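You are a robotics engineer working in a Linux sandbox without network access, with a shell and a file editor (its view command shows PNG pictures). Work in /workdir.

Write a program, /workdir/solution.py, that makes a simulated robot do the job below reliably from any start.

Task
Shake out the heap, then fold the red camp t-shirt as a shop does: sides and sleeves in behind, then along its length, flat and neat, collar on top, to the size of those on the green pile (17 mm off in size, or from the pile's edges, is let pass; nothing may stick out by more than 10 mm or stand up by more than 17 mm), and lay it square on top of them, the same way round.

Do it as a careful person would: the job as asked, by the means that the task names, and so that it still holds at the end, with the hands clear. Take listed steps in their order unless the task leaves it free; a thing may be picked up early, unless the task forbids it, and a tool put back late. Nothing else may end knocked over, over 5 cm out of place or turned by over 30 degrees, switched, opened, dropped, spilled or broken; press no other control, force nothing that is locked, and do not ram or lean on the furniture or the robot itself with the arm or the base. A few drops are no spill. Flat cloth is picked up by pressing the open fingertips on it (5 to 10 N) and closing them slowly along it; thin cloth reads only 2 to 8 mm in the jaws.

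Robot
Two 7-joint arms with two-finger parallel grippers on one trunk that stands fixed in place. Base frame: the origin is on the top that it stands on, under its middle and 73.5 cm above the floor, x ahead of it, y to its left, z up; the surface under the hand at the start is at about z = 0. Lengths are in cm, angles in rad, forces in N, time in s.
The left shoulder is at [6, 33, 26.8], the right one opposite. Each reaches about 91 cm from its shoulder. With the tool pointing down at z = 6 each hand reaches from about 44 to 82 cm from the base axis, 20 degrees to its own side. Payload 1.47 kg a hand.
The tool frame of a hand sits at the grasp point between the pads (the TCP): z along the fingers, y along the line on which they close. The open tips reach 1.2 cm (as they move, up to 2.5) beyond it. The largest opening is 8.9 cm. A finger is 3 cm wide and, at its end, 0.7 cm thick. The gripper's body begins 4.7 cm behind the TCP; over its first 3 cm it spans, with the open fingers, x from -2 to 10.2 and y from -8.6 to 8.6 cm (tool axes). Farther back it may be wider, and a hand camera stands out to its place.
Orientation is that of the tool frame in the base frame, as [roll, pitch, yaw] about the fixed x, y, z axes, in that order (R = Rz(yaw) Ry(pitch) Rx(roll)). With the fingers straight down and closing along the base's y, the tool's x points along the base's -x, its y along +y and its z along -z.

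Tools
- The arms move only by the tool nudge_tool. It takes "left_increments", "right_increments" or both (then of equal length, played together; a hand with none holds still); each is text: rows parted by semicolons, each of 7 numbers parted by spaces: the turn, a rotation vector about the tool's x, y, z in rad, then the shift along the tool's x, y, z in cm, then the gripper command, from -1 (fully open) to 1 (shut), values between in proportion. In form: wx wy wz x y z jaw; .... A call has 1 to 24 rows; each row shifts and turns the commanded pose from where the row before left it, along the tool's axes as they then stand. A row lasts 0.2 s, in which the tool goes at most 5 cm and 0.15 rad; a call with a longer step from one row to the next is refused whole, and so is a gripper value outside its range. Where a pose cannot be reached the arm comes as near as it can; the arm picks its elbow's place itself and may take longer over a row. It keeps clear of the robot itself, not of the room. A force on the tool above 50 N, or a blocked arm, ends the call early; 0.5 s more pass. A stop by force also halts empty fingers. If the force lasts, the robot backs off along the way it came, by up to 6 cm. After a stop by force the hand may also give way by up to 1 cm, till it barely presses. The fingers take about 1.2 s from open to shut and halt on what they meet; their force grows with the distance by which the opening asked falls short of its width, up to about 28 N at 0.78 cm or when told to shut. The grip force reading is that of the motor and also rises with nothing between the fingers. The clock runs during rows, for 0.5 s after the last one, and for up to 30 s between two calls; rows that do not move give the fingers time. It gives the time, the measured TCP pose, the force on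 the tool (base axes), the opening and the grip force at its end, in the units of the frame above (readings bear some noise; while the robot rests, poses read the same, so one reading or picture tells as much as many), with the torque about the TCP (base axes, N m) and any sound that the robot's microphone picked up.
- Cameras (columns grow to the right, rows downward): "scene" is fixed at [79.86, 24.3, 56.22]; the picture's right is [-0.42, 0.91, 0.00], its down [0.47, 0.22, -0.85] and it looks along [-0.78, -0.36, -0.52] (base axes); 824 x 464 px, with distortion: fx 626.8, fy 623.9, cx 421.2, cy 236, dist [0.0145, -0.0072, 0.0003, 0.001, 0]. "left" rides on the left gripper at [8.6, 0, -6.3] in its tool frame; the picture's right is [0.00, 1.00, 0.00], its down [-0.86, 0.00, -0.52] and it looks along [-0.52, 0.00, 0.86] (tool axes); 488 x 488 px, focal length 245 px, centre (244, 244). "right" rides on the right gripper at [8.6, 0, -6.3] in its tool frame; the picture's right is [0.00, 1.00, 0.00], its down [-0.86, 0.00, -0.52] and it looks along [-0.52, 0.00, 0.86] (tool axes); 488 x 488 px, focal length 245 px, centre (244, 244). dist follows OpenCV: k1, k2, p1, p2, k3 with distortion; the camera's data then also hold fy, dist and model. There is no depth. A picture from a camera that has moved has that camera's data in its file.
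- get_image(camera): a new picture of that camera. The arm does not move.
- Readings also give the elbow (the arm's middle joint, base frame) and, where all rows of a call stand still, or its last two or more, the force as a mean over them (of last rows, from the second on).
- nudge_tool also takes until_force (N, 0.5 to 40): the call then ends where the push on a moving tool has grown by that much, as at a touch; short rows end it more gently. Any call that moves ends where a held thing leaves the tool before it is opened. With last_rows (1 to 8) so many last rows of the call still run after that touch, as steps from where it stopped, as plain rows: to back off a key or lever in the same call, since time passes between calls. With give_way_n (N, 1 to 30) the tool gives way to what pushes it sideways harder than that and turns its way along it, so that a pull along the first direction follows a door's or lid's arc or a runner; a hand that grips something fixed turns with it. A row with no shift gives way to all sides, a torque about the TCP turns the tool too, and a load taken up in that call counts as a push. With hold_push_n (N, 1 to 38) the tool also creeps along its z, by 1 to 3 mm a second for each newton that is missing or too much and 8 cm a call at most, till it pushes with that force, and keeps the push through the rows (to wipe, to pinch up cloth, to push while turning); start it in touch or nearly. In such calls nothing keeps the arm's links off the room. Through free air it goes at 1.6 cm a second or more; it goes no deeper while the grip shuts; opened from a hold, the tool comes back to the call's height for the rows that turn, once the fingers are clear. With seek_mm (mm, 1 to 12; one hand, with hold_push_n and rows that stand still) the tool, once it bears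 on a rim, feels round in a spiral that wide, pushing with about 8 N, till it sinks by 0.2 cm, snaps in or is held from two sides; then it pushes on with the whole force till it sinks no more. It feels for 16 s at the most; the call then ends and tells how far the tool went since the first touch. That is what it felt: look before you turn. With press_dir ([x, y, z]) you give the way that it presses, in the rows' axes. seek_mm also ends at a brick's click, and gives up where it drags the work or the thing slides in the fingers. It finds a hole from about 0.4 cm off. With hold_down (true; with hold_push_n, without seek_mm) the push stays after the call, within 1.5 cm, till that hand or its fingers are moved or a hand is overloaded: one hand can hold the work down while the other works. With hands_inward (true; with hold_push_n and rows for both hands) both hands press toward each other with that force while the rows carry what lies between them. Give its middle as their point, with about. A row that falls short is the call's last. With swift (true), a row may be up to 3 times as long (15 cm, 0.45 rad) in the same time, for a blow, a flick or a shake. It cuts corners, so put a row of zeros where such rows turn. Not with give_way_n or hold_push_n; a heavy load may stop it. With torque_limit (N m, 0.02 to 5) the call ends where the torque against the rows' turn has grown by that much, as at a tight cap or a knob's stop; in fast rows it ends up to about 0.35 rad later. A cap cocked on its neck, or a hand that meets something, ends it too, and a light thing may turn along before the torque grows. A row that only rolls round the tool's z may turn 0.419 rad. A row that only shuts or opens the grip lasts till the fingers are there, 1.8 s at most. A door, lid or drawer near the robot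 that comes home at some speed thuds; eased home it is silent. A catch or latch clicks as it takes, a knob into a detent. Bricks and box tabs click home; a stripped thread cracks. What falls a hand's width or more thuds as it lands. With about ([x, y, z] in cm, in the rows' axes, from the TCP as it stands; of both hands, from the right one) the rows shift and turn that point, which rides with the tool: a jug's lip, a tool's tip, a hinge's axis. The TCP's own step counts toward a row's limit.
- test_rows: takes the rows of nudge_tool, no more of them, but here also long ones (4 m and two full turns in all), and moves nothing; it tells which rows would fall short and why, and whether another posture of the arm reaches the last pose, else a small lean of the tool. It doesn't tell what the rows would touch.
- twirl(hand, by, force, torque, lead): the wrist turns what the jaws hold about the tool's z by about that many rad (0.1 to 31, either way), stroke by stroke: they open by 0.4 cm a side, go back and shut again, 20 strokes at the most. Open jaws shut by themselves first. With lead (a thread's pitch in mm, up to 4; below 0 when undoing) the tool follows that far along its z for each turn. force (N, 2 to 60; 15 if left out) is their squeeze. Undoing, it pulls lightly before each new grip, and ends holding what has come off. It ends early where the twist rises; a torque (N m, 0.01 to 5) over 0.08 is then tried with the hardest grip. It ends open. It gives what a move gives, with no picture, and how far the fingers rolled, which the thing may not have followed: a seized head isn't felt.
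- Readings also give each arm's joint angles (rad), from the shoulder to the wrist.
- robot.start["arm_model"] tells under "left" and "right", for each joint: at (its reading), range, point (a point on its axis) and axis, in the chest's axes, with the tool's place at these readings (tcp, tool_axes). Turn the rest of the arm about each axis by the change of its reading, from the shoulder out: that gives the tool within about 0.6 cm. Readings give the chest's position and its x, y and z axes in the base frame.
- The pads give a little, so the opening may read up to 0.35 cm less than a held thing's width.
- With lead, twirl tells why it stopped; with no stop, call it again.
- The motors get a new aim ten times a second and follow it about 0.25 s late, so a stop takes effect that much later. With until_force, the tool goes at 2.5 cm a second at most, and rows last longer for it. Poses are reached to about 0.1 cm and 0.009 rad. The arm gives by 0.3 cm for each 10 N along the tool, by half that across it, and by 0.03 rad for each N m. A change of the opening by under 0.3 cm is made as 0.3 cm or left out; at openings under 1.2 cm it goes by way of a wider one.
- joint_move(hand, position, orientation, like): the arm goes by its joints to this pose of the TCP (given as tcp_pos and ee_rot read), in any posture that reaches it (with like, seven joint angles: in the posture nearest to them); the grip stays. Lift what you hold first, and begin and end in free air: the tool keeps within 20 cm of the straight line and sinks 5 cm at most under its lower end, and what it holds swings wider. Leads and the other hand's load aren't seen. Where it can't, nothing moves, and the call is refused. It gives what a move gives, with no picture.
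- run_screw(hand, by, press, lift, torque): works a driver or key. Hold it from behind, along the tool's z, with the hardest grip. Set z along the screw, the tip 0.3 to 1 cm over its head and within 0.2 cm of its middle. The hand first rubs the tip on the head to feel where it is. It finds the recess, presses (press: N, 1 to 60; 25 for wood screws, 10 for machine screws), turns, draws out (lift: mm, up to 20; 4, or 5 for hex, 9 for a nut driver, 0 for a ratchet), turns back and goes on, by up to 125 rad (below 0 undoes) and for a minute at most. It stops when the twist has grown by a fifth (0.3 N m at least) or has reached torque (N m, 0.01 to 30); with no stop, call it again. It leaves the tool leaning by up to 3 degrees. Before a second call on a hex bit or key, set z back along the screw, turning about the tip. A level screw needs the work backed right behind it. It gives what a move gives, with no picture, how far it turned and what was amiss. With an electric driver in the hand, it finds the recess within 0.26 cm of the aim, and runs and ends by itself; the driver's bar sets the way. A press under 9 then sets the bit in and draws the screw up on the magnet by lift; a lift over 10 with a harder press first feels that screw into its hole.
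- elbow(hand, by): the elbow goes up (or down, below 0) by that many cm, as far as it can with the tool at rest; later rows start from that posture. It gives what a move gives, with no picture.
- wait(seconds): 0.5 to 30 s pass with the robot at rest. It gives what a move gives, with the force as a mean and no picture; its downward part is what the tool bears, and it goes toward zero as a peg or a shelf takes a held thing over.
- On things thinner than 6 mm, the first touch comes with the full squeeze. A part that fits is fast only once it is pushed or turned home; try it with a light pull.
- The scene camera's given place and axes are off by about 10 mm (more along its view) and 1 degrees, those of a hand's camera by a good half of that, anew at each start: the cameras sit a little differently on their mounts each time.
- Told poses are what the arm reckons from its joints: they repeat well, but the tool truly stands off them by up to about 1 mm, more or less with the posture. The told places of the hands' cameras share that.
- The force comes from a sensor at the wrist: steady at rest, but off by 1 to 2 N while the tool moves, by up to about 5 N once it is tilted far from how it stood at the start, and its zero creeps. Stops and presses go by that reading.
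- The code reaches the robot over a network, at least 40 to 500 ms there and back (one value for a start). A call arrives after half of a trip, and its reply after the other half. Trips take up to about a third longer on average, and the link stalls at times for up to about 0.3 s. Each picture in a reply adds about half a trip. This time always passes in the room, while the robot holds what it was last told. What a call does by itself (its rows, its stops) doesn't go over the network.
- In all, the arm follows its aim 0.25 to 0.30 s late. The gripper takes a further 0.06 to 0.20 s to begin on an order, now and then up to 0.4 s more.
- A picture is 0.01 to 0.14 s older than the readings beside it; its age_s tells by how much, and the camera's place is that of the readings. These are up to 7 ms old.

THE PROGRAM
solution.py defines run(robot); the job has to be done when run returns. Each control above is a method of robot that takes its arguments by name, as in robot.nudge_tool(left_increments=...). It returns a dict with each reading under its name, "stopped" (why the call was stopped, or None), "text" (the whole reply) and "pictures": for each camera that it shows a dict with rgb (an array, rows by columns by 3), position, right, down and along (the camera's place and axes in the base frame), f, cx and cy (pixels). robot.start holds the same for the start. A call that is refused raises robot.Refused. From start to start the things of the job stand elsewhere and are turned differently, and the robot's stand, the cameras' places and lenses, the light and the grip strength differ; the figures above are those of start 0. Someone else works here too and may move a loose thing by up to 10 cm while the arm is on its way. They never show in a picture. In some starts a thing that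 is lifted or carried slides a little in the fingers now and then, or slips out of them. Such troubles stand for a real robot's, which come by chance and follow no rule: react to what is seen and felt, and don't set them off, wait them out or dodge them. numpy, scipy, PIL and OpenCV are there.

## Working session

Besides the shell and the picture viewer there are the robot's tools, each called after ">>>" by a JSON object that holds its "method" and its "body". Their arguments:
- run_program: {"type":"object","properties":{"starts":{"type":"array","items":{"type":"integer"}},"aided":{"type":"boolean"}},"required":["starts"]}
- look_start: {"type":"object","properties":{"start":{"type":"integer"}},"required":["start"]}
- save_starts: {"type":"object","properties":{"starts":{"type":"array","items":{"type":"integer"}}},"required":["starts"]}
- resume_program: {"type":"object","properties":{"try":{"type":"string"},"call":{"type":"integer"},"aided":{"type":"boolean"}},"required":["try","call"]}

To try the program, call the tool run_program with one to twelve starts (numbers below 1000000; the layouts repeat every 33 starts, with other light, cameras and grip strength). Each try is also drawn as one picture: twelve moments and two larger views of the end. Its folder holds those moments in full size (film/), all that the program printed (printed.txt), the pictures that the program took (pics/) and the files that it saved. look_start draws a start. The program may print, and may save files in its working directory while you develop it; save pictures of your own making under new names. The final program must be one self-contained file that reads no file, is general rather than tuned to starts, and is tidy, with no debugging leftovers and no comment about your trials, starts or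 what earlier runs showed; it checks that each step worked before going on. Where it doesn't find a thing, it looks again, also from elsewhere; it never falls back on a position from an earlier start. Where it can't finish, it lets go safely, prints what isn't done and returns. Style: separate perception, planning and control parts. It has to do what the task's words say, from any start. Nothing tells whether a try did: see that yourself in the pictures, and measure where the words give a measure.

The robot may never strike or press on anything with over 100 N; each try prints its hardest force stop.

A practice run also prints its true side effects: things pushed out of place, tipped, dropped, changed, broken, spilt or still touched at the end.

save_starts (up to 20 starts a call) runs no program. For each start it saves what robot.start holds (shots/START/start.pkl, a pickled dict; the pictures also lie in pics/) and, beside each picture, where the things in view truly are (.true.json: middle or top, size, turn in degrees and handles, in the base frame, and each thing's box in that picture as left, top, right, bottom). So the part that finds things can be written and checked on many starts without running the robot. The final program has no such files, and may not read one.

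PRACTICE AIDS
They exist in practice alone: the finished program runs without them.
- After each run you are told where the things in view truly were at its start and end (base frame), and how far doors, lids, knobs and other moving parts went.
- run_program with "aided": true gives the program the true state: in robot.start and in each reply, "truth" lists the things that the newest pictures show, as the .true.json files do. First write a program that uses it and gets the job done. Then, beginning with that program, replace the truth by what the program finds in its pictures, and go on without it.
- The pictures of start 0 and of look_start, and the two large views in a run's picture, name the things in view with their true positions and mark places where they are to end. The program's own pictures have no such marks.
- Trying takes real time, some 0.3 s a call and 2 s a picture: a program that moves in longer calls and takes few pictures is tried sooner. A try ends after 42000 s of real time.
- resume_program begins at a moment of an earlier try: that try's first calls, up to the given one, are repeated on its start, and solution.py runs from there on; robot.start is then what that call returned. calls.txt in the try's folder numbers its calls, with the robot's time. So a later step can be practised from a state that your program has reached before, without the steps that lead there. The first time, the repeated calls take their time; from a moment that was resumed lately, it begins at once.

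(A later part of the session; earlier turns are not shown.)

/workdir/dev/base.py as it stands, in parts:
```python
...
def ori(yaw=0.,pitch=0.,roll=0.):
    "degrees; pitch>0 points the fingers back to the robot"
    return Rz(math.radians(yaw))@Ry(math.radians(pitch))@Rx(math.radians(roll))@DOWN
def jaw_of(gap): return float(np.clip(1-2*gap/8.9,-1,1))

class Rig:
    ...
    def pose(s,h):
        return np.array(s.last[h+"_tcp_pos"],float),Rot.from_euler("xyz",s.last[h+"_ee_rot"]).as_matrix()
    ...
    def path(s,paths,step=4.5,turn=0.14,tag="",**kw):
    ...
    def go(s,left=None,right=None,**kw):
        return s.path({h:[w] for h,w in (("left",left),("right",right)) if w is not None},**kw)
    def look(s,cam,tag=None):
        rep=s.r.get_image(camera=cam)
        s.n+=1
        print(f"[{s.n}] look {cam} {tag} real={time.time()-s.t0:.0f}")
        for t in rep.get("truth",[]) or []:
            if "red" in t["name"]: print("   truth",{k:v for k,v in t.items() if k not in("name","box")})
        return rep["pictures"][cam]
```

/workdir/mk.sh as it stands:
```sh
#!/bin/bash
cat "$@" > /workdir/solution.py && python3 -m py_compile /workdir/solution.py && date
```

View /workdir/dev/m.png

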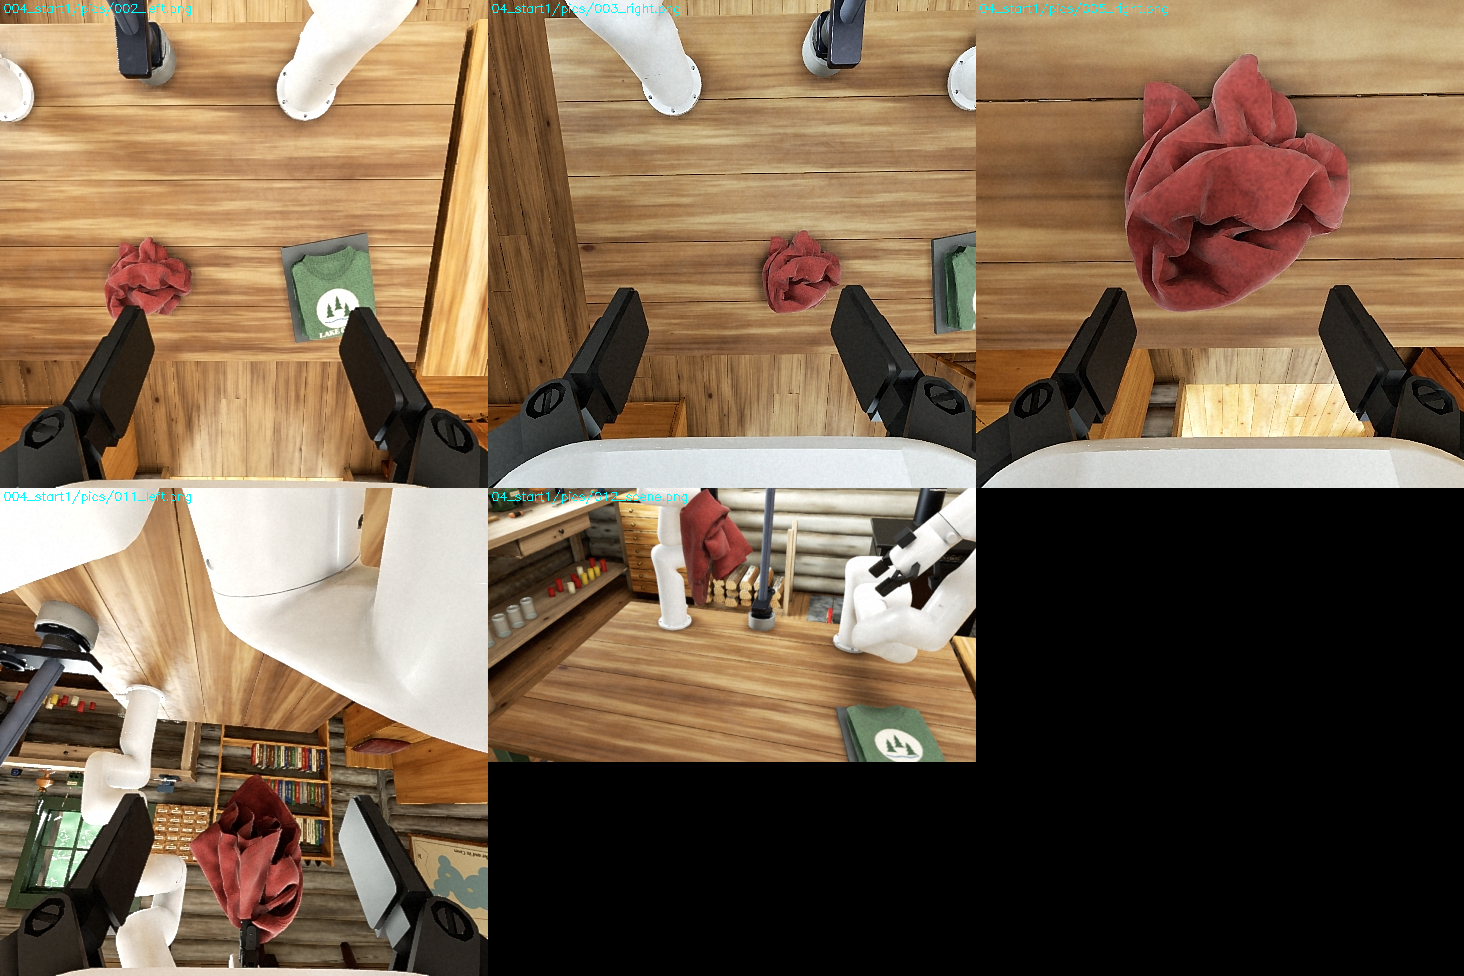

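```bash
cd /workdir && cat > dev/e2.py <<'E'
def rows_for(g,h,pts):
    p0,R0=g.pose(h); out=[]
    for p,R in pts:
        p=np.array(p,float)
        rv=Rot.from_matrix(R0.T@R).as_rotvec()
        out.append(" ".join(f"{v:.4f}" for v in [*rv,*(R0.T@(p-p0)),-1]))
        p0,R0=p,R
    return ";".join(out)
def run(robot):
    g=Rig(robot)
    g.go(left=([35,33,35],ori(30,0)),right=([35,-33,12],ori(-90,0)))
    for gap in [8.9,7,5,4,3,2,1,0]:
        g.go(right=([35,-33,3.5],ori(-90),jaw_of(gap)))
        rep=g.go(right=([35,-33,0.5],ori(-90)),until_force=4,step=0.3,tag=f"gap{gap}")
    print(rep["text"])
    g.go(right=([35,-33,3.5],ori(-90),jaw_of(4)))
    rep=g.go(right=([35,-33,2.4],ori(-90)))
    rep=g.go(right=(None,None,None,5),hold_push_n=7); print(rep["text"])
    rep=g.go(right=(None,None,1,8),hold_push_n=7); print(rep["text"])
    g.go(right=([35,-33,10],ori(-90),jaw_of(4)))
    for p in [(25,-33),(20,-33),(15,-33),(20,-15),(15,-10),(12,0),(20,0),(20,15),(30,30),(50,20),(60,20),(70,0),(80,-33),(6,-60),(-10,-50)]:
        az=math.degrees(math.atan2(p[1]+33,p[0]-6))
        try:
            rep=robot.test_rows(right_increments=rows_for(g,"right",[((*p,2.5),ori(az-90))]))
            print(p,rep["text"][:400])
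        except Exception as e: print(p,e)
    for p,o in [((40,0,60),ori(-60)),((40,0,70),ori(-60)),((30,0,70),ori(-60)),((40,0,80),ori(0,-45)),((45,0,85),ori(0,-80))]:
        try:
            rep=robot.test_rows(right_increments=rows_for(g,"right",[((35,-20,40),ori(-45)),(p,o)]))
            print(p,rep["text"][:400])
        except Exception as e: print(p,e)
    print(rep.keys())
    g.go(left=([35,20,50],ori(90,0)),right=([35,-20,50],ori(-90,0)))
    g.look("left"); g.look("right");g.look("scene")
    g.go(left=([35,20,50],ori(180,0)),right=([35,-20,50],ori(-180,0)))
    g.look("left"); g.look("right");g.look("scene")
E
./mk.sh dev/base.py dev/e2.py
```

```text
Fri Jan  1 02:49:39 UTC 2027
```

>>> {"method": "run_program", "body": {"starts": [1]}}

```text
start 1: the program ran to its end; ended at 45 s after 50 calls; force stops 0; side effects: none; picture: runs/005_start1/film.png
truly, at the start (base frame, cm): red camp t-shirt middle [49.4, -4.7, 2.9], its own corners (two of the hem, then the upper outer ends) [[43.9, -2.6, 0.1], [50.2, -2.2, 0.1], [57.0, -0.2, 0.2], [43.0, -8.7, 0.1]], the middle of its top edge [55.3, -4.4, 1.7], 20% lying open; folded green t-shirt middle [51.8, 41.4, 4.0], turned 102.0 degrees; folded green t-shirt middle [51.9, 40.5, 1.9], turned 99.0 degrees; shirt board middle [52.2, 41.2, 0.5], turned 100.0 degrees
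truly, at the end (base frame, cm): red camp t-shirt middle [49.4, -4.7, 2.9], its own corners (two of the hem, then the upper outer ends) [[43.9, -2.6, 0.1], [50.2, -2.2, 0.1], [57.0, -0.2, 0.2], [43.0, -8.7, 0.1]], the middle of its top edge [55.3, -4.4, 1.7], 20% lying open
e from here)
(20, -15) every row is in reach
(15, -10) every row is in reach
(12, 0) right hand would fall short: row 1 (row 1: the arm would meet the robot's body; short by 1.4 cm and 0.052 rad; no clear posture reaches the last pose from here; it does with the tool turned by [-0.262, 0.052, 0.0] rad about the base axes)
(20, 0) every row is in reach
(20, 15) every row is in reach
(30, 30) every row is in reach
(50, 20) every row is in reach
(60, 20) right hand would fall short: row 1 (row 1: the arm is stretched; short by 3.5 cm and 0.052 rad; no clear posture reaches the last pose from here; it does with the tool turned by [0.367, -0.367, 0.0] rad about the base axes)
(70, 0) every row is in reach
(80, -33) right hand would fall short: row 1 (row 1: the arm is stretched; short by 1.6 cm and 0.0 rad; no clear posture reaches the last pose from here; it does with the tool turned by [0.367, -0.367, 0.0] rad about the base axes)
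(6, -60) every row is in reach
(-10, -50) right hand would fall short: row 1 (row 1: joint 2, 4 at its end (1 is at the shoulder); short by 33.1 cm and 1.571 rad; another posture of the arm reaches the last pose)
(40, 0, 60) right hand would fall short: row 2 (row 2: the arm is stretched; short by 5.9 cm and 0.052 rad; no clear posture reaches the last pose from here; it does with the tool turned by [0.506, -0.14, 0.0] rad about the base axes)
(40, 0, 70) right hand would fall short: row 2 (row 2: the arm is stretched; short by 14.6 cm and 0.105 rad; no clear posture reaches the last pose from here)
(30, 0, 70) right hand would fall short: row 2 (row 2: the arm is stretched; short by 12.0 cm and 0.087 rad; no clear posture reaches the last pose from here)
(40, 0, 80) right hand would fall short: row 2 (row 2: the arm is stretched; short by 14.3 cm and 0.349 rad; no clear posture reaches the last pose from here; it does with the tool turned by [0.262, -0.367, 0.262] rad about the base axes)
(45, 0, 85) every row is in reach
dict_keys(['stopped', 'text', 'every row is in reach', 'pictures'])
[23]  t=40.8 real=31 stop=None pics=[] | l [34.95, 20.01, 49.98] F[0.0, 0.3, -0.1] g8.88 | r [35.0, -20.02, 50.05] F[-0.2, -0.3, -0.1] g4.0
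[24] look left None real=32
[25] look right None real=32
[26] look scene None real=33
[27]  t=44.2 real=35 stop=None pics=[] | l [34.98, 20.04, 49.98] F[-0.2, -0.2, 0.0] g8.88 | r [35.01, -20.04, 50.07] F[0.0, 0.2, 0.0] g4.0
[28] look left None real=35
[29] look right None real=36
[30] look scene None real=36
```

```bash
cd /workdir; d=$(ls -d runs/* | tail -1); cat $d/printed.txt | cut -c1-420
```

```text
[1]  t=3.0 real=2 stop=None pics=[] | l [34.91, 32.99, 35.09] F[0.0, 0.0, 0.0] g8.88 | r [35.02, -33.05, 11.94] F[0.1, 0.2, -0.1] g8.88
[2]  t=4.1 real=2 stop=None pics=[] | l [34.92, 32.95, 35.06] F[-0.1, -0.2, 0.0] g8.88 | r [34.95, -32.97, 3.52] F[-0.3, 0.3, -0.4] g8.88
[3] gap8.9 t=6.8 real=4 stop=stopped in row 11 (right hand): the force on the tool changed by as much as was asked; the commanded pose now lies on the row's line, as far along as the tool got pics=[] | l [34.92, 32.96, 35.06] F[0.1, -0.2, -0.1] g8.88 | r [35.1, -32.97, 1.24] F[0.2, 0.0, 0.6] g8.88
[4]  t=8.1 real=5 stop=None pics=[] | l [34.92, 32.95, 35.06] F[0.1, -0.2, 0.2] g8.88 | r [34.95, -33.0, 3.48] F[-0.1, -0.1, -0.1] g7.0
[5] gap7 t=10.2 real=6 stop=stopped in row 7 (right hand): the force on the tool changed by as much as was asked; the commanded pose now lies on the row's line, as far along as the tool got pics=[] | l [34.92, 32.96, 35.06] F[-0.2, 0.0, -0.1] g8.88 | r [35.02, -33.0, 1.89] F[0.1, -0.5, 1.4] g7.0
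[6]  t=11.5 real=7 stop=None pics=[] | l [34.92, 32.97, 35.06] F[0.0, -0.1, 0.2] g8.88 | r [34.95, -32.98, 3.48] F[-0.2, 0.1, -0.3] g5.0
[7] gap5 t=13.3 real=8 stop=stopped in row 6 (right hand): the force on the tool changed by as much as was asked; the commanded pose now lies on the row's line, as far along as the tool got pics=[] | l [34.92, 32.96, 35.06] F[-0.1, 0.0, 0.0] g8.88 | r [34.91, -33.02, 2.3] F[-0.1, -0.2, 0.7] g5.0
[8]  t=14.7 real=10 stop=None pics=[] | l [34.92, 32.96, 35.06] F[-0.1, -0.2, 0.0] g8.88 | r [35.07, -32.96, 3.49] F[-0.3, -0.2, -0.3] g4.0
[9] gap4 t=16.4 real=11 stop=stopped in row 6 (right hand): the force on the tool changed by as much as was asked; the commanded pose now lies on the row's line, as far along as the tool got pics=[] | l [34.92, 32.96, 35.06] F[0.0, -0.3, 0.0] g8.88 | r [35.02, -32.99, 2.41] F[-0.3, 0.0, 0.5] g4.0
[10]  t=17.8 real=11 stop=None pics=[] | l [34.92, 32.97, 35.06] F[0.0, 0.0, 0.1] g8.88 | r [35.0, -32.97, 3.45] F[0.0, 0.0, -0.3] g3.0
[11] gap3 t=19.5 real=13 stop=stopped in row 5 (right hand): the force on the tool changed by as much as was asked; the commanded pose now lies on the row's line, as far along as the tool got pics=[] | l [34.92, 32.97, 35.06] F[-0.1, -0.2, -0.1] g8.88 | r [35.05, -32.99, 2.48] F[-0.2, 0.1, -0.1] g3.0
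[12]  t=20.4 real=13 stop=None pics=[] | l [34.92, 32.97, 35.06] F[0.0, -0.1, 0.0] g8.88 | r [34.91, -33.02, 3.53] F[-0.1, -0.2, -0.3] g2.0
[13] gap2 t=22.0 real=14 stop=stopped in row 5 (right hand): the force on the tool changed by as much as was asked; the commanded pose now lies on the row's line, as far along as the tool got pics=[] | l [34.92, 32.97, 35.06] F[-0.1, 0.1, 0.0] g8.88 | r [34.99, -32.98, 2.52] F[-0.3, 0.1, 0.3] g2.0
[14]  t=23.4 real=15 stop=None pics=[] | l [34.92, 32.96, 35.06] F[-0.2, -0.1, -0.1] g8.88 | r [35.0, -32.99, 3.56] F[0.0, -0.1, -0.5] g1.0
[15] gap1 t=25.1 real=16 stop=stopped in row 5 (right hand): the force on the tool changed by as much as was asked; the commanded pose now lies on the row's line, as far along as the tool got pics=[] | l [34.92, 32.97, 35.06] F[0.0, 0.0, 0.0] g8.88 | r [35.01, -32.98, 2.5] F[-0.1, 0.0, 0.2] g1.0
[16]  t=26.4 real=17 stop=None pics=[] | l [34.92, 32.97, 35.06] F[0.0, -0.2, 0.1] g8.88 | r [34.99, -33.01, 3.47] F[-0.1, 0.0, -0.4] g0.0
[17] gap0 t=28.1 real=18 stop=stopped in row 6 (right hand): the force on the tool changed by as much as was asked; the commanded pose now lies on the row's line, as far along as the tool got pics=[] | l [34.92, 32.96, 35.06] F[-0.2, 0.0, -0.2] g8.88 | r [35.0, -33.07, 2.44] F[-0.3, -0.1, 0.0] g0.0
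t: 28.1
left_tcp_pos: [34.92, 32.96, 35.06]
left_ee_rot: [-3.141, 0.004, -2.616]
left_wrist_force: [-0.2, 0.0, -0.2]
left_moment: [0.0, -0.03, 0.01]
left_finger_gap: 8.88
left_gripper_force: 0.1
left_joint angles: [0.651, -0.728, -0.419, 2.243, -0.276, 1.581, -2.29]
left_elbow: [-5.41, 44.28, 51.9]
right_tcp_pos: [35.0, -33.07, 2.44]
right_ee_rot: [3.141, 0.0, 1.571]
right_wrist_force: [-0.3, -0.1, 0.0]
right_moment: [0.01, -0.05, -0.01]
right_finger_gap: 0.0
right_gripper_force: 21.8
right_joint angles: [0.517, -0.122, -0.565, 2.887, -0.183, 0.363, -1.445]
right_elbow: [8.09, -35.0, 56.38]
right joints allow a turn about the tool's z of: [4.538, -2.269]
chest position: [0.0, -0.01, 26.8]
chest axes: [[1.0, 0.0, 0.0], [0.0, 1.0, 0.0], [0.0, 0.0, 1.0]]
stopped in row 6 (right hand): the force on the tool changed by as much as was asked; the commanded pose now lies on the row's line, as far along as the tool got
[18]  t=29.5 real=19 stop=None pics=[] | l [34.92, 32.97, 35.06] F[-0.1, -0.3, 0.0] g8.88 | r [34.95, -32.96, 3.46] F[-0.1, 0.2, -0.3] g4.0
[19]  t=30.3 real=20 stop=None pics=[] | l [34.92, 32.96, 35.06] F[0.0, 0.0, -0.2] g8.88 | r [35.0, -32.95, 2.4] F[-0.2, 0.0, -0.1] g4.0
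[20]  t=32.5 real=22 stop=None pics=[] | l [34.92, 32.97, 35.06] F[-0.1, 0.3, 0.0] g8.88 | r [35.18, -33.0, 2.37] F[-0.1, 0.6, 6.0] g4.04
t: 32.5
left_tcp_pos: [34.92, 32.97, 35.06]
left_ee_rot: [-3.141, 0.004, -2.616]
left_wrist_force: [-0.1, 0.3, 0.0]
left_mean force: [-0.11, -0.17, -0.02]
left_moment: [-0.05, -0.02, 0.0]
left_finger_gap: 8.88
left_gripper_force: 0.1
left_joint angles: [0.651, -0.728, -0.419, 2.243, -0.276, 1.581, -2.29]
left_elbow: [-5.41, 44.28, 51.9]
right_tcp_pos: [35.18, -33.0, 2.37]
right_ee_rot: [3.138, 0.0, 1.571]
right_wrist_force: [-0.1, 0.6, 6.0]
right_mean force: [-1.28, 0.21, 6.87]
right_moment: [-0.04, 0.0, -0.01]
right_finger_gap: 4.04
right_gripper_force: 0.1
right_joint angles: [0.52, -0.113, -0.565, 2.883, -0.173, 0.356, -1.45]
right_elbow: [8.42, -34.9, 56.4]
right joints allow a turn about the tool's z of: [4.538, -2.269]
chest position: [0.0, -0.01, 26.8]
chest axes: [[1.0, 0.0, 0.0001], [0.0, 1.0, -0.0001], [-0.0001, 0.0001, 1.0]]
[21]  t=35.5 real=24 stop=None pics=[] | l [34.92, 32.97, 35.06] F[0.0, 0.1, -0.1] g8.88 | r [35.05, -33.05, 2.42] F[-1.8, -2.6, 6.7] g0.0
t: 35.5
left_tcp_pos: [34.92, 32.97, 35.06]
left_ee_rot: [-3.141, 0.004, -2.616]
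left_wrist_force: [0.0, 0.1, -0.1]
left_mean force: [-0.14, -0.17, -0.03]
left_moment: [-0.01, 0.0, 0.01]
left_finger_gap: 8.88
left_gripper_force: 0.0
left_joint angles: [0.651, -0.728, -0.419, 2.243, -0.276, 1.581, -2.29]
left_elbow: [-5.41, 44.28, 51.9]
right_tcp_pos: [35.05, -33.05, 2.42]
right_ee_rot: [-3.142, 0.0, 1.571]
right_wrist_force: [-1.8, -2.6, 6.7]
right_mean force: [-1.39, -0.19, 7.29]
right_moment: [-0.06, 0.01, 0.02]
right_finger_gap: 0.0
right_gripper_force: 22.5
right_joint angles: [0.517, -0.119, -0.564, 2.883, -0.18, 0.365, -1.445]
right_elbow: [8.22, -34.99, 56.42]
right joints allow a turn about the tool's z of: [4.538, -2.269]
chest position: [0.0, -0.01, 26.8]
chest axes: [[1.0, 0.0, 0.0001], [0.0, 1.0, -0.0001], [-0.0001, 0.0001, 1.0]]
[22]  t=36.6 real=25 stop=None pics=[] | l [34.93, 32.95, 35.06] F[0.0, -0.3, 0.0] g8.88 | r [34.95, -32.93, 9.85] F[-0.4, 0.0, -0.1] g4.0
(25, -33) every row is in reach
(20, -33) right hand would fall short: row 1 (row 1: joint 4 at its end (1 is at the shoulder); short by 4.2 cm and 0.0 rad; no clear posture reaches the last pose from here; it does with the tool turned by [0.0, 0.262, 0.0] rad about the base axes)
(15, -33) right hand would fall short: row 1 (row 1: joint 2, 4 at its end (1 is at the shoulder); short by 8.2 cm and 0.0 rad; no clear posture reaches the last pose from here)
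(20, -15) every row is in reach
(15, -10) every row is in reach
(12, 0) right hand would fall short: row 1 (row 1: the arm would meet the robot's body; short by 1.4 cm and 0.052 rad; no clear posture reaches the last pose from here; it does with the tool turned by [-0.262, 0.052, 0.0] rad about the base axes)
(20, 0) every row is in reach
(20, 15) every row is in reach
(30, 30) every row is in reach
(50, 20) every row is in reach
(60, 20) right hand would fall short: row 1 (row 1: the arm is stretched; short by 3.5 cm and 0.052 rad; no clear posture reaches the last pose from here; it does with the tool turned by [0.367, -0.367, 0.0] rad about the base axes)
(70, 0) every row is in reach
(80, -33) right hand would fall short: row 1 (row 1: the arm is stretched; short by 1.6 cm and 0.0 rad; no clear posture reaches the last pose from here; it does with the tool turned by [0.367, -0.367, 0.0] rad about the base axes)
(6, -60) every row is in reach
(-10, -50) right hand would fall short: row 1 (row 1: joint 2, 4 at its end (1 is at the shoulder); short by 33.1 cm and 1.571 rad; another posture of the arm reaches the last pose)
(40, 0, 60) right hand would fall short: row 2 (row 2: the arm is stretched; short by 5.9 cm and 0.052 rad; no clear posture reaches the last pose from here; it does with the tool turned by [0.506, -0.14, 0.0] rad about the base axes)
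(40, 0, 70) right hand would fall short: row 2 (row 2: the arm is stretched; short by 14.6 cm and 0.105 rad; no clear posture reaches the last pose from here)
(30, 0, 70) right hand would fall short: row 2 (row 2: the arm is stretched; short by 12.0 cm and 0.087 rad; no clear posture reaches the last pose from here)
(40, 0, 80) right hand would fall short: row 2 (row 2: the arm is stretched; short by 14.3 cm and 0.349 rad; no clear posture reaches the last pose from here; it does with the tool turned by [0.262, -0.367, 0.262] rad about the base axes)
(45, 0, 85) every row is in reach
dict_keys(['stopped', 'text', 'every row is in reach', 'pictures'])
[23]  t=40.8 real=31 stop=None pics=[] | l [34.95, 20.01, 49.98] F[0.0, 0.3, -0.1] g8.88 | r [35.0, -20.02, 50.05] F[-0.2, -0.3, -0.1] g4.0
[24] look left None real=32
[25] look right None real=32
[26] look scene None real=33
[27]  t=44.2 real=35 stop=None pics=[] | l [34.98, 20.04, 49.98] F[-0.2, -0.2, 0.0] g8.88 | r [35.01, -20.04, 50.07] F[0.0, 0.2, 0.0] g4.0
[28] look left None real=35
[29] look right None real=36
[30] look scene None real=36
```

```bash
cd /workdir && cat > dev/e3.py <<'E'
def pinch(g,h,xy,yaw,gap=4,push=6):
    g.path({h:[((*xy,14),ori(yaw),jaw_of(gap)),((*xy,3.2),None,None,3)]},tag="approach")
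    g.go(**{h:(None,None,None,3)},hold_push_n=push,tag="press")
    g.go(**{h:(None,None,1,3)},hold_push_n=push,tag="close")
def run(robot):
    g=Rig(robot)
    red=[t for t in robot.start["truth"] if "red" in t["name"]][0]
    c=np.array(red["centre"])
    k=3 if c[1]<-3 else 0
    p=np.array(red["own_corners"][k]); print("corner",k,p)
    d=(p-c)[:2]; d/=np.linalg.norm(d)
    g.go(left=([35,30,50],ori(90,0)),right=([35,-20,30],ori(-90,0)))
    pinch(g,"right",p[:2]+d*(0.5 if k==3 else 1.5),-180)
    g.look("right")
    g.path({"right":[([40,-5,25],ori(-180)),([42,-5,72],ori(-180,60))]},tag="lift")
    g.look("scene")
    R=ori(-180,60)
    g.path({"right":[([42,-5,60],R,None,1),([42,-5,72],R,None,1),(None,None,None,1),([42,-5,60],R,None,1),([42,-5,72],R,None,1),(None,None,None,3)]},step=13,swift=True,tag="shake")
    g.look("scene"); g.look("left"); g.look("right")
    g.path({"right":[([42,10,60],ori(-180,40)),([42,-20,20],ori(-180)),([42,-45,5],ori(-180))]},tag="lay")
    g.path({"right":[(None,None,jaw_of(4)),([42,-45,10],None),([35,-25,45],ori(-90))],"left":[(None,None),(None,None),([40,5,50],ori(90))]},tag="release")
    g.look("scene"); g.look("left"); g.look("right")
E
./mk.sh dev/base.py dev/e3.py
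```

```text
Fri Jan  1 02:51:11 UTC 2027
```

>>> {"method": "run_program", "body": {"starts": [1,6,17,19], "aided": true}}

```text
start 1: the program ran to its end; ended at 28 s after 16 calls; force stops 0; side effects: none; picture: runs/006_start1/film.png
truly, at the start (base frame, cm): red camp t-shirt middle [49.4, -4.7, 2.9], its own corners (two of the hem, then the upper outer ends) [[43.9, -2.6, 0.1], [50.2, -2.2, 0.1], [57.0, -0.2, 0.2], [43.0, -8.7, 0.1]], the middle of its top edge [55.3, -4.4, 1.7], 20% lying open; folded green t-shirt middle [51.8, 41.4, 4.0], turned 102.0 degrees; folded green t-shirt middle [51.9, 40.5, 1.9], turned 99.0 degrees; shirt board middle [52.2, 41.2, 0.5], turned 100.0 degrees
truly, at the end (base frame, cm): red camp t-shirt middle [45.4, -32.4, 1.7], its own corners (two of the hem, then the upper outer ends) [[34.6, -29.3, 0.6], [43.8, -15.0, 3.1], [44.9, -16.3, 0.9], [40.8, -45.1, 0.8]], the middle of its top edge [46.2, -28.6, 0.2], 35% lying open
rners': [[43.4, -2.8, 53.9], [49.2, -0.4, 45.8], [49.1, -6.6, 42.0], [45.0, -5.5, 69.6]], 'lies_open': 0.12, 'neck': [49.0, -11.6, 54.6]}
[8] shake t=17.1 real=169 stop=None pics=[] | l [34.97, 29.95, 50.02] F[-0.2, 0.0, 0.0] g8.88 | r [41.97, -5.06, 71.98] F[0.2, 0.1, -0.4] g0.68
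[9] look scene None real=172
   truth {'centre': [47.4, -5.1, 60.6], 'corners': [[44.3, 4.8, 52.5], [40.3, -2.1, 62.7], [47.8, -11.7, 65.1], [56.9, -3.7, 49.9]], 'top_z': 74.6, 'own_corners': [[42.9, -3.1, 54.0], [49.2, 0.0, 45.7], [48.6, -7.0, 41.9], [44.9, -5.6, 69.9]], 'lies_open': 0.11, 'neck': [47.9, -10.8, 54.5]}
[10] look left None real=175
   truth {'centre': [47.5, -5.1, 60.6], 'corners': [[44.5, 4.9, 52.5], [40.3, -2.0, 62.7], [47.8, -11.7, 65.1], [56.8, -3.6, 49.9]], 'top_z': 74.6, 'own_corners': [[42.9, -3.0, 54.0], [49.3, 0.0, 45.7], [48.5, -7.0, 41.9], [44.9, -5.6, 69.9]], 'lies_open': 0.11, 'neck': [48.0, -10.8, 54.5]}
[11] look right None real=179
   truth {'centre': [47.4, -5.2, 60.6], 'corners': [[44.6, 4.8, 52.5], [40.3, -2.0, 62.7], [47.7, -11.7, 65.1], [56.7, -3.8, 49.8]], 'top_z': 74.6, 'own_corners': [[42.9, -3.0, 54.0], [49.3, -0.1, 45.7], [48.3, -7.1, 41.9], [44.9, -5.6, 69.9]], 'lies_open': 0.11, 'neck': [47.8, -10.9, 54.5]}
[12] lay t=23.6 real=285 stop=None pics=[] | l [34.97, 29.95, 50.02] F[-0.2, 0.0, -0.2] g8.88 | r [41.88, -44.65, 4.9] F[-0.2, 0.6, 0.0] g0.68
[13] release t=27.9 real=307 stop=None pics=[] | l [40.06, 4.97, 50.02] F[-0.3, -0.1, 0.4] g8.88 | r [34.99, -24.91, 44.93] F[-0.3, 0.1, -0.6] g4.0
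[14] look scene None real=308
   truth {'centre': [45.4, -32.4, 1.7], 'corners': [[43.8, -15.0, 3.1], [35.8, -41.8, 0.1], [46.9, -45.3, 2.8], [56.6, -19.9, 0.7]], 'top_z': 5.9, 'own_corners': [[34.6, -29.3, 0.6], [43.8, -15.0, 3.1], [44.9, -16.3, 0.9], [40.8, -45.1, 0.8]], 'lies_open': 0.35, 'neck': [46.2, -28.6, 0.2]}
[15] look left None real=309
   truth {'centre': [45.4, -32.4, 1.7], 'corners': [[43.8, -15.0, 3.1], [35.8, -41.8, 0.1], [46.9, -45.3, 2.8], [56.6, -19.9, 0.7]], 'top_z': 5.9, 'own_corners': [[34.6, -29.3, 0.6], [43.8, -15.0, 3.1], [44.9, -16.3, 0.9], [40.8, -45.1, 0.8]], 'lies_open': 0.35, 'neck': [46.2, -28.6, 0.2]}
[16] look right None real=310
   truth {'centre': [45.4, -32.4, 1.7], 'corners': [[43.8, -15.0, 3.1], [35.8, -41.8, 0.1], [46.9, -45.3, 2.8], [56.6, -19.9, 0.7]], 'top_z': 5.9, 'own_corners': [[34.6, -29.3, 0.6], [43.8, -15.0, 3.1], [44.9, -16.3, 0.9], [40.8, -45.1, 0.8]], 'lies_open': 0.35, 'neck': [46.2, -28.6, 0.2]}

start 6: the program ran to its end; ended at 27 s after 16 calls; force stops 0; side effects: none; picture: runs/006_start6/film.png
truly, at the start (base frame, cm): red camp t-shirt middle [53.3, -2.2, 2.9], its own corners (two of the hem, then the upper outer ends) [[47.8, -0.4, 0.1], [54.1, 0.2, 0.1], [60.8, 2.4, 0.2], [47.1, -6.5, 0.1]], the middle of its top edge [59.2, -1.8, 1.7], 20% lying open; folded green t-shirt middle [50.2, 41.6, 4.0], turned 104.0 degrees; folded green t-shirt middle [50.3, 40.6, 1.9], turned 101.0 degrees; shirt board middle [50.5, 41.3, 0.5], turned 102.0 degrees
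truly, at the end (base frame, cm): red camp t-shirt middle [45.2, -34.4, 2.1], its own corners (two of the hem, then the upper outer ends) [[43.2, -44.5, 1.3], [47.4, -27.9, 4.1], [51.4, -19.1, 0.9], [42.3, -23.1, 4.0]], the middle of its top edge [44.4, -24.2, 2.1], 24% lying open
': 74.8, 'own_corners': [[46.0, -4.8, 71.2], [50.9, 0.5, 59.1], [56.4, -5.9, 47.4], [49.4, 0.3, 49.2]], 'lies_open': 0.12, 'neck': [49.0, -6.9, 48.2]}
[8] shake t=16.9 real=156 stop=None pics=[] | l [34.98, 30.05, 49.91] F[0.4, -0.2, 0.1] g8.88 | r [41.94, -4.99, 72.04] F[0.2, 1.6, -0.8] g0.81
[9] look scene None real=159
   truth {'centre': [46.6, -5.9, 61.2], 'corners': [[43.2, 3.2, 64.1], [39.2, -9.4, 48.4], [47.4, -14.1, 47.7], [52.1, 0.0, 61.9]], 'top_z': 75.2, 'own_corners': [[45.8, -5.1, 71.6], [50.5, 0.6, 59.1], [54.3, -7.8, 46.8], [47.3, -0.2, 49.1]], 'lies_open': 0.12, 'neck': [47.3, -8.6, 48.0]}
[10] look left None real=161
   truth {'centre': [46.7, -5.8, 61.2], 'corners': [[43.2, 3.2, 64.1], [39.5, -9.2, 48.3], [47.8, -13.9, 47.7], [52.1, -0.2, 61.8]], 'top_z': 75.2, 'own_corners': [[45.8, -5.1, 71.6], [50.5, 0.4, 59.1], [54.5, -7.9, 46.9], [47.8, 0.0, 49.2]], 'lies_open': 0.12, 'neck': [47.6, -8.4, 48.0]}
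[11] look right None real=164
   truth {'centre': [46.8, -5.7, 61.3], 'corners': [[43.2, 3.3, 64.2], [39.6, -9.2, 48.3], [48.0, -13.9, 47.6], [52.1, -0.1, 61.9]], 'top_z': 75.2, 'own_corners': [[45.8, -5.1, 71.6], [50.5, 0.5, 59.1], [54.6, -7.4, 46.9], [48.2, 0.1, 49.2]], 'lies_open': 0.12, 'neck': [47.7, -8.3, 48.0]}
[12] lay t=22.7 real=254 stop=None pics=[] | l [34.98, 30.0, 49.9] F[0.4, 0.1, 0.1] g8.88 | r [41.9, -44.85, 4.93] F[0.2, 0.0, 0.3] g0.81
[13] release t=26.9 real=285 stop=None pics=[] | l [40.02, 5.01, 50.02] F[0.3, -0.2, 0.0] g8.88 | r [35.21, -24.79, 44.93] F[0.2, -0.2, -0.2] g4.0
[14] look scene None real=286
   truth {'centre': [45.2, -34.4, 2.1], 'corners': [[52.2, -18.9, 0.1], [35.9, -24.9, 0.7], [37.8, -45.8, 1.5], [49.2, -44.1, 2.4]], 'top_z': 7.1, 'own_corners': [[43.2, -44.5, 1.3], [47.4, -27.9, 4.1], [51.4, -19.1, 0.9], [42.3, -23.1, 4.0]], 'lies_open': 0.24, 'neck': [44.4, -24.2, 2.1]}
[15] look left None real=286
   truth {'centre': [45.2, -34.4, 2.1], 'corners': [[52.2, -18.9, 0.1], [35.9, -24.9, 0.7], [37.8, -45.8, 1.5], [49.2, -44.1, 2.4]], 'top_z': 7.1, 'own_corners': [[43.2, -44.5, 1.3], [47.4, -27.9, 4.1], [51.4, -19.1, 0.9], [42.3, -23.1, 4.0]], 'lies_open': 0.24, 'neck': [44.4, -24.2, 2.1]}
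[16] look right None real=287
   truth {'centre': [45.2, -34.4, 2.1], 'corners': [[52.2, -18.9, 0.1], [35.9, -24.9, 0.7], [37.8, -45.8, 1.5], [49.2, -44.1, 2.4]], 'top_z': 7.1, 'own_corners': [[43.2, -44.5, 1.3], [47.4, -27.9, 4.1], [51.4, -19.1, 0.9], [42.3, -23.1, 4.0]], 'lies_open': 0.24, 'neck': [44.4, -24.2, 2.1]}

start 17: the program ran to its end; ended at 31 s after 16 calls; force stops 0; side effects: none; picture: runs/006_start17/film.png
truly, at the start (base frame, cm): red camp t-shirt middle [48.1, 1.9, 2.9], its own corners (two of the hem, then the upper outer ends) [[42.6, 4.0, 0.1], [48.9, 4.4, 0.1], [55.7, 6.4, 0.2], [41.7, -2.1, 0.1]], the middle of its top edge [54.0, 2.2, 1.7], 21% lying open; folded green t-shirt middle [49.0, 28.2, 4.0], turned 92.0 degrees; folded green t-shirt middle [49.2, 27.9, 1.9], turned 89.0 degrees; shirt board middle [49.3, 27.9, 0.5], turned 90.0 degrees
truly, at the end (base frame, cm): red camp t-shirt middle [44.8, -34.6, 2.0], its own corners (two of the hem, then the upper outer ends) [[43.1, -44.4, 1.7], [43.4, -28.3, 4.7], [51.6, -18.8, 0.6], [42.8, -22.7, 2.5]], the middle of its top edge [41.7, -26.4, 0.2], 25% lying open
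n_corners': [[46.3, -4.8, 71.2], [52.1, 1.7, 61.0], [54.6, -7.8, 47.4], [50.3, 0.0, 49.3]], 'lies_open': 0.13, 'neck': [45.8, -12.4, 48.8]}
[8] shake t=18.1 real=181 stop=None pics=[] | l [35.02, 29.96, 50.0] F[0.1, -0.1, 0.2] g8.88 | r [42.03, -5.09, 71.99] F[0.1, 2.1, -1.1] g0.76
[9] look scene None real=184
   truth {'centre': [46.7, -5.9, 61.6], 'corners': [[42.6, 3.2, 65.2], [39.3, -7.9, 48.7], [46.5, -16.1, 48.8], [55.0, -9.1, 48.9]], 'top_z': 75.3, 'own_corners': [[45.9, -5.1, 71.4], [50.3, 1.1, 60.4], [53.4, -8.9, 47.2], [50.5, -1.1, 49.3]], 'lies_open': 0.13, 'neck': [45.0, -13.2, 48.9]}
[10] look left None real=189
   truth {'centre': [46.7, -5.8, 61.6], 'corners': [[41.6, 2.9, 65.5], [39.7, -8.9, 48.5], [46.7, -15.1, 47.9], [53.4, -0.5, 64.3]], 'top_z': 75.2, 'own_corners': [[45.9, -5.1, 71.4], [50.4, 1.2, 60.4], [53.6, -8.2, 47.2], [50.6, -1.1, 49.4]], 'lies_open': 0.12, 'neck': [45.0, -12.4, 48.7]}
[11] look right None real=193
   truth {'centre': [46.7, -5.8, 61.6], 'corners': [[42.6, 3.2, 65.2], [39.2, -7.8, 48.7], [46.4, -15.7, 48.6], [55.1, -8.3, 48.8]], 'top_z': 75.2, 'own_corners': [[45.9, -5.1, 71.4], [50.3, 1.2, 60.4], [53.5, -8.1, 47.2], [50.3, -0.9, 49.3]], 'lies_open': 0.13, 'neck': [44.8, -12.9, 48.8]}
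[12] lay t=25.3 real=305 stop=None pics=[] | l [35.02, 30.0, 49.99] F[0.0, -0.1, -0.2] g8.88 | r [41.93, -44.86, 4.99] F[-0.3, 0.1, 0.2] g0.76
[13] release t=30.4 real=335 stop=None pics=[] | l [39.93, 5.08, 49.96] F[0.0, -0.1, 0.0] g8.88 | r [35.08, -25.07, 45.02] F[-0.5, 0.1, -0.1] g3.96
[14] look scene None real=336
   truth {'centre': [44.8, -34.6, 2.0], 'corners': [[52.6, -18.7, 0.2], [34.2, -27.9, 0.9], [38.9, -46.4, 0.8], [48.3, -45.0, 3.2]], 'top_z': 7.3, 'own_corners': [[43.1, -44.4, 1.7], [43.4, -28.3, 4.7], [51.6, -18.8, 0.6], [42.8, -22.7, 2.5]], 'lies_open': 0.25, 'neck': [41.7, -26.4, 0.2]}
[15] look left None real=337
   truth {'centre': [44.8, -34.6, 2.0], 'corners': [[52.6, -18.7, 0.2], [34.2, -27.9, 0.9], [38.9, -46.4, 0.8], [48.3, -45.0, 3.2]], 'top_z': 7.3, 'own_corners': [[43.1, -44.4, 1.7], [43.4, -28.3, 4.7], [51.6, -18.8, 0.6], [42.8, -22.7, 2.5]], 'lies_open': 0.25, 'neck': [41.7, -26.4, 0.2]}
[16] look right None real=337
   truth {'centre': [44.8, -34.6, 2.0], 'corners': [[52.6, -18.7, 0.2], [34.2, -27.9, 0.9], [38.9, -46.4, 0.8], [48.3, -45.0, 3.2]], 'top_z': 7.3, 'own_corners': [[43.1, -44.4, 1.7], [43.4, -28.3, 4.7], [51.6, -18.8, 0.6], [42.8, -22.7, 2.5]], 'lies_open': 0.25, 'neck': [41.7, -26.4, 0.2]}

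start 19: the program ran to its end; ended at 29 s after 16 calls; force stops 0; side effects: none; picture: runs/006_start19/film.png
truly, at the start (base frame, cm): red camp t-shirt middle [49.3, -3.2, 2.9], its own corners (two of the hem, then the upper outer ends) [[43.5, -2.6, 0.1], [49.6, -0.6, 0.1], [55.7, 3.0, 0.2], [44.2, -8.7, 0.1]], the middle of its top edge [55.0, -1.5, 1.7], 20% lying open; folded green t-shirt middle [50.3, 32.0, 4.0], turned 93.0 degrees; folded green t-shirt middle [50.3, 31.5, 1.9], turned 91.0 degrees; shirt board middle [50.6, 31.7, 0.5], turned 92.0 degrees
truly, at the end (base frame, cm): red camp t-shirt middle [45.1, -32.7, 1.6], its own corners (two of the hem, then the upper outer ends) [[36.1, -28.5, 1.0], [33.8, -19.4, 0.6], [50.4, -14.1, 0.2], [40.3, -45.0, 0.1]], the middle of its top edge [46.9, -29.2, 0.2], 40% lying open
 74.0, 'own_corners': [[44.0, -5.9, 53.2], [46.5, -1.6, 45.2], [51.5, -5.1, 41.2], [45.0, -6.9, 68.6]], 'lies_open': 0.1, 'neck': [51.6, -9.4, 55.5]}
[8] shake t=17.7 real=172 stop=None pics=[] | l [34.98, 29.99, 49.98] F[0.0, 0.0, -0.3] g8.88 | r [41.95, -4.93, 72.04] F[0.2, 0.8, -1.5] g0.56
[9] look scene None real=174
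   truth {'centre': [47.1, -4.5, 59.9], 'corners': [[48.9, 2.0, 47.0], [39.4, 0.3, 49.9], [44.8, -10.2, 54.3], [52.5, -6.9, 51.6]], 'top_z': 74.3, 'own_corners': [[43.6, -6.4, 53.3], [44.4, -0.4, 44.4], [50.0, -4.5, 40.8], [44.8, -6.7, 69.0]], 'lies_open': 0.1, 'neck': [50.2, -9.1, 55.1]}
[10] look left None real=178
   truth {'centre': [47.2, -4.5, 59.9], 'corners': [[49.2, 1.8, 47.0], [39.9, 0.7, 49.8], [44.7, -10.1, 54.3], [52.3, -8.1, 43.5]], 'top_z': 74.3, 'own_corners': [[43.6, -6.3, 53.2], [45.0, -0.2, 44.4], [50.2, -4.9, 40.8], [44.8, -6.7, 69.0]], 'lies_open': 0.1, 'neck': [50.3, -9.2, 55.1]}
[11] look right None real=182
   truth {'centre': [47.3, -4.5, 59.9], 'corners': [[49.5, 2.0, 47.0], [40.3, 1.1, 49.8], [44.7, -10.0, 54.2], [52.3, -8.0, 43.5]], 'top_z': 74.3, 'own_corners': [[43.6, -6.2, 53.2], [45.4, 0.0, 44.4], [50.5, -4.6, 40.8], [44.8, -6.7, 69.0]], 'lies_open': 0.09, 'neck': [50.2, -9.2, 55.1]}
[12] lay t=23.8 real=277 stop=None pics=[] | l [35.0, 30.0, 49.97] F[0.3, -0.3, -0.2] g8.88 | r [41.79, -45.19, 5.06] F[0.0, 0.0, 0.7] g0.56
[13] release t=28.4 real=302 stop=None pics=[] | l [40.06, 5.06, 49.91] F[0.3, -0.1, -0.3] g8.88 | r [34.99, -24.93, 45.11] F[0.0, -0.2, 0.2] g3.96
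[14] look scene None real=303
   truth {'centre': [45.1, -32.7, 1.6], 'corners': [[52.4, -14.5, 1.4], [31.1, -20.4, 1.1], [39.9, -48.7, 0.6], [51.4, -42.6, 1.3]], 'top_z': 4.8, 'own_corners': [[36.1, -28.5, 1.0], [33.8, -19.4, 0.6], [50.4, -14.1, 0.2], [40.3, -45.0, 0.1]], 'lies_open': 0.4, 'neck': [46.9, -29.2, 0.2]}
[15] look left None real=304
   truth {'centre': [45.1, -32.7, 1.6], 'corners': [[52.4, -14.5, 1.4], [31.1, -20.4, 1.1], [39.9, -48.7, 0.6], [51.4, -42.6, 1.3]], 'top_z': 4.8, 'own_corners': [[36.1, -28.5, 1.0], [33.8, -19.4, 0.6], [50.4, -14.1, 0.2], [40.3, -45.0, 0.1]], 'lies_open': 0.4, 'neck': [46.9, -29.2, 0.2]}
[16] look right None real=304
   truth {'centre': [45.1, -32.7, 1.6], 'corners': [[52.4, -14.5, 1.4], [31.1, -20.4, 1.1], [39.9, -48.7, 0.6], [51.4, -42.6, 1.3]], 'top_z': 4.8, 'own_corners': [[36.1, -28.5, 1.0], [33.8, -19.4, 0.6], [50.4, -14.1, 0.2], [40.3, -45.0, 0.1]], 'lies_open': 0.4, 'neck': [46.9, -29.2, 0.2]}
```

```bash
cd /workdir; for d in $(ls -d runs/* | tail -4); do echo $d; cat $d/printed.txt | grep -v truth | cut -c1-220; done
```

```text
runs/006_start1
corner 3 [43.  -8.7  0.1]
[1]  t=3.0 real=2 stop=None pics=[] | l [34.96, 29.96, 50.03] F[-0.1, -0.2, -0.1] g8.88 | r [35.01, -19.96, 30.0] F[-0.2, 0.0, 0.1] g8.88
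[2] approach t=6.7 real=9 stop=None pics=[] | l [34.96, 29.95, 50.02] F[-0.1, -0.2, 0.1] g8.88 | r [42.64, -8.99, 3.28] F[-0.1, -0.1, 1.1] g4.0
[3] press t=7.9 real=23 stop=None pics=[] | l [34.96, 29.95, 50.02] F[-0.1, -0.1, 0.1] g8.88 | r [42.63, -8.99, 3.09] F[0.2, -0.3, 4.3] g4.0
[4] close t=10.3 real=59 stop=None pics=[] | l [34.96, 29.95, 50.02] F[-0.3, 0.1, -0.1] g8.88 | r [42.76, -8.88, 3.17] F[0.1, 0.6, 6.6] g0.76
[5] look right None real=62
[6] lift t=14.4 real=123 stop=None pics=[] | l [34.97, 29.95, 50.02] F[-0.3, -0.1, -0.3] g8.88 | r [42.11, -4.92, 71.68] F[-0.1, -0.1, -0.4] g0.72
[7] look scene None real=126
[8] shake t=17.1 real=169 stop=None pics=[] | l [34.97, 29.95, 50.02] F[-0.2, 0.0, 0.0] g8.88 | r [41.97, -5.06, 71.98] F[0.2, 0.1, -0.4] g0.68
[9] look scene None real=172
[10] look left None real=175
[11] look right None real=179
[12] lay t=23.6 real=285 stop=None pics=[] | l [34.97, 29.95, 50.02] F[-0.2, 0.0, -0.2] g8.88 | r [41.88, -44.65, 4.9] F[-0.2, 0.6, 0.0] g0.68
[13] release t=27.9 real=307 stop=None pics=[] | l [40.06, 4.97, 50.02] F[-0.3, -0.1, 0.4] g8.88 | r [34.99, -24.91, 44.93] F[-0.3, 0.1, -0.6] g4.0
[14] look scene None real=308
[15] look left None real=309
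[16] look right None real=310
runs/006_start17
corner 0 [42.6  4.   0.1]
[1]  t=3.1 real=2 stop=None pics=[] | l [35.02, 29.97, 50.01] F[-0.1, -0.2, 0.0] g8.88 | r [34.95, -20.01, 30.01] F[0.2, 0.3, 0.1] g8.88
[2] approach t=6.8 real=9 stop=None pics=[] | l [35.02, 29.97, 50.0] F[0.0, -0.2, 0.0] g8.88 | r [41.2, 4.57, 3.33] F[-0.5, -0.2, 1.5] g4.0
[3] press t=8.1 real=23 stop=None pics=[] | l [35.02, 29.97, 50.0] F[-0.1, -0.3, -0.1] g8.88 | r [41.25, 4.59, 3.1] F[-1.0, -0.6, 4.1] g4.05
[4] close t=10.7 real=60 stop=None pics=[] | l [35.02, 29.97, 50.0] F[-0.1, 0.0, 0.1] g8.88 | r [41.3, 4.66, 3.13] F[-0.7, -1.2, 6.0] g0.8
[5] look right None real=63
[6] lift t=15.2 real=135 stop=None pics=[] | l [35.02, 29.97, 50.0] F[-0.1, 0.1, 0.1] g8.88 | r [42.42, -4.75, 71.75] F[0.2, 2.0, -1.0] g0.76
[7] look scene None real=139
[8] shake t=18.1 real=181 stop=None pics=[] | l [35.02, 29.96, 50.0] F[0.1, -0.1, 0.2] g8.88 | r [42.03, -5.09, 71.99] F[0.1, 2.1, -1.1] g0.76
[9] look scene None real=184
[10] look left None real=189
[11] look right None real=193
[12] lay t=25.3 real=305 stop=None pics=[] | l [35.02, 30.0, 49.99] F[0.0, -0.1, -0.2] g8.88 | r [41.93, -44.86, 4.99] F[-0.3, 0.1, 0.2] g0.76
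[13] release t=30.4 real=335 stop=None pics=[] | l [39.93, 5.08, 49.96] F[0.0, -0.1, 0.0] g8.88 | r [35.08, -25.07, 45.02] F[-0.5, 0.1, -0.1] g3.96
[14] look scene None real=336
[15] look left None real=337
[16] look right None real=337
runs/006_start19
corner 3 [44.2 -8.7  0.1]
[1]  t=3.0 real=2 stop=None pics=[] | l [34.96, 29.96, 49.98] F[0.2, -0.1, -0.4] g8.88 | r [35.0, -20.02, 30.03] F[0.0, 0.3, -0.2] g8.88
[2] approach t=6.7 real=10 stop=None pics=[] | l [34.97, 29.97, 49.98] F[0.2, -0.2, -0.1] g8.88 | r [43.87, -9.07, 3.25] F[-0.7, -0.2, 4.0] g4.0
[3] press t=7.9 real=25 stop=None pics=[] | l [34.97, 29.98, 49.98] F[0.3, -0.3, -0.1] g8.88 | r [43.87, -9.02, 3.18] F[-1.3, -0.1, 5.2] g4.04
[4] close t=10.9 real=72 stop=None pics=[] | l [34.97, 29.98, 49.98] F[0.3, -0.2, -0.1] g8.88 | r [43.9, -8.91, 3.24] F[0.5, 2.1, 5.4] g0.56
[5] look right None real=74
[6] lift t=14.9 real=131 stop=None pics=[] | l [34.98, 29.97, 49.98] F[0.2, -0.2, -0.1] g8.88 | r [42.27, -5.05, 71.65] F[0.6, 0.7, -2.0] g0.56
[7] look scene None real=133
[8] shake t=17.7 real=172 stop=None pics=[] | l [34.98, 29.99, 49.98] F[0.0, 0.0, -0.3] g8.88 | r [41.95, -4.93, 72.04] F[0.2, 0.8, -1.5] g0.56
[9] look scene None real=174
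[10] look left None real=178
[11] look right None real=182
[12] lay t=23.8 real=277 stop=None pics=[] | l [35.0, 30.0, 49.97] F[0.3, -0.3, -0.2] g8.88 | r [41.79, -45.19, 5.06] F[0.0, 0.0, 0.7] g0.56
[13] release t=28.4 real=302 stop=None pics=[] | l [40.06, 5.06, 49.91] F[0.3, -0.1, -0.3] g8.88 | r [34.99, -24.93, 45.11] F[0.0, -0.2, 0.2] g3.96
[14] look scene None real=303
[15] look left None real=304
[16] look right None real=304
runs/006_start6
corner 0 [47.8 -0.4  0.1]
[1]  t=3.0 real=2 stop=None pics=[] | l [34.95, 30.04, 49.87] F[0.3, 0.2, -0.5] g8.88 | r [34.96, -20.03, 29.9] F[0.2, -0.1, -0.1] g8.88
[2] approach t=6.6 real=9 stop=None pics=[] | l [34.99, 29.99, 49.89] F[0.3, 0.2, -0.1] g8.88 | r [46.42, 0.17, 3.36] F[-0.5, 0.0, 1.0] g4.0
[3] press t=7.8 real=22 stop=None pics=[] | l [34.99, 29.99, 49.89] F[0.3, -0.1, 0.1] g8.88 | r [46.4, 0.16, 3.11] F[-0.4, -0.3, 3.1] g4.0
[4] close t=10.2 real=56 stop=None pics=[] | l [34.98, 29.99, 49.89] F[0.1, 0.0, -0.1] g8.88 | r [46.52, 0.19, 3.13] F[-0.3, -0.9, 5.8] g0.85
[5] look right None real=58
[6] lift t=14.3 real=118 stop=None pics=[] | l [34.99, 29.99, 49.89] F[0.5, 0.1, 0.0] g8.88 | r [42.18, -4.69, 71.7] F[0.6, 2.0, -0.7] g0.85
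[7] look scene None real=121
[8] shake t=16.9 real=156 stop=None pics=[] | l [34.98, 30.05, 49.91] F[0.4, -0.2, 0.1] g8.88 | r [41.94, -4.99, 72.04] F[0.2, 1.6, -0.8] g0.81
[9] look scene None real=159
[10] look left None real=161
[11] look right None real=164
[12] lay t=22.7 real=254 stop=None pics=[] | l [34.98, 30.0, 49.9] F[0.4, 0.1, 0.1] g8.88 | r [41.9, -44.85, 4.93] F[0.2, 0.0, 0.3] g0.81
[13] release t=26.9 real=285 stop=None pics=[] | l [40.02, 5.01, 50.02] F[0.3, -0.2, 0.0] g8.88 | r [35.21, -24.79, 44.93] F[0.2, -0.2, -0.2] g4.0
[14] look scene None real=286
[15] look left None real=286
[16] look right None real=287
```

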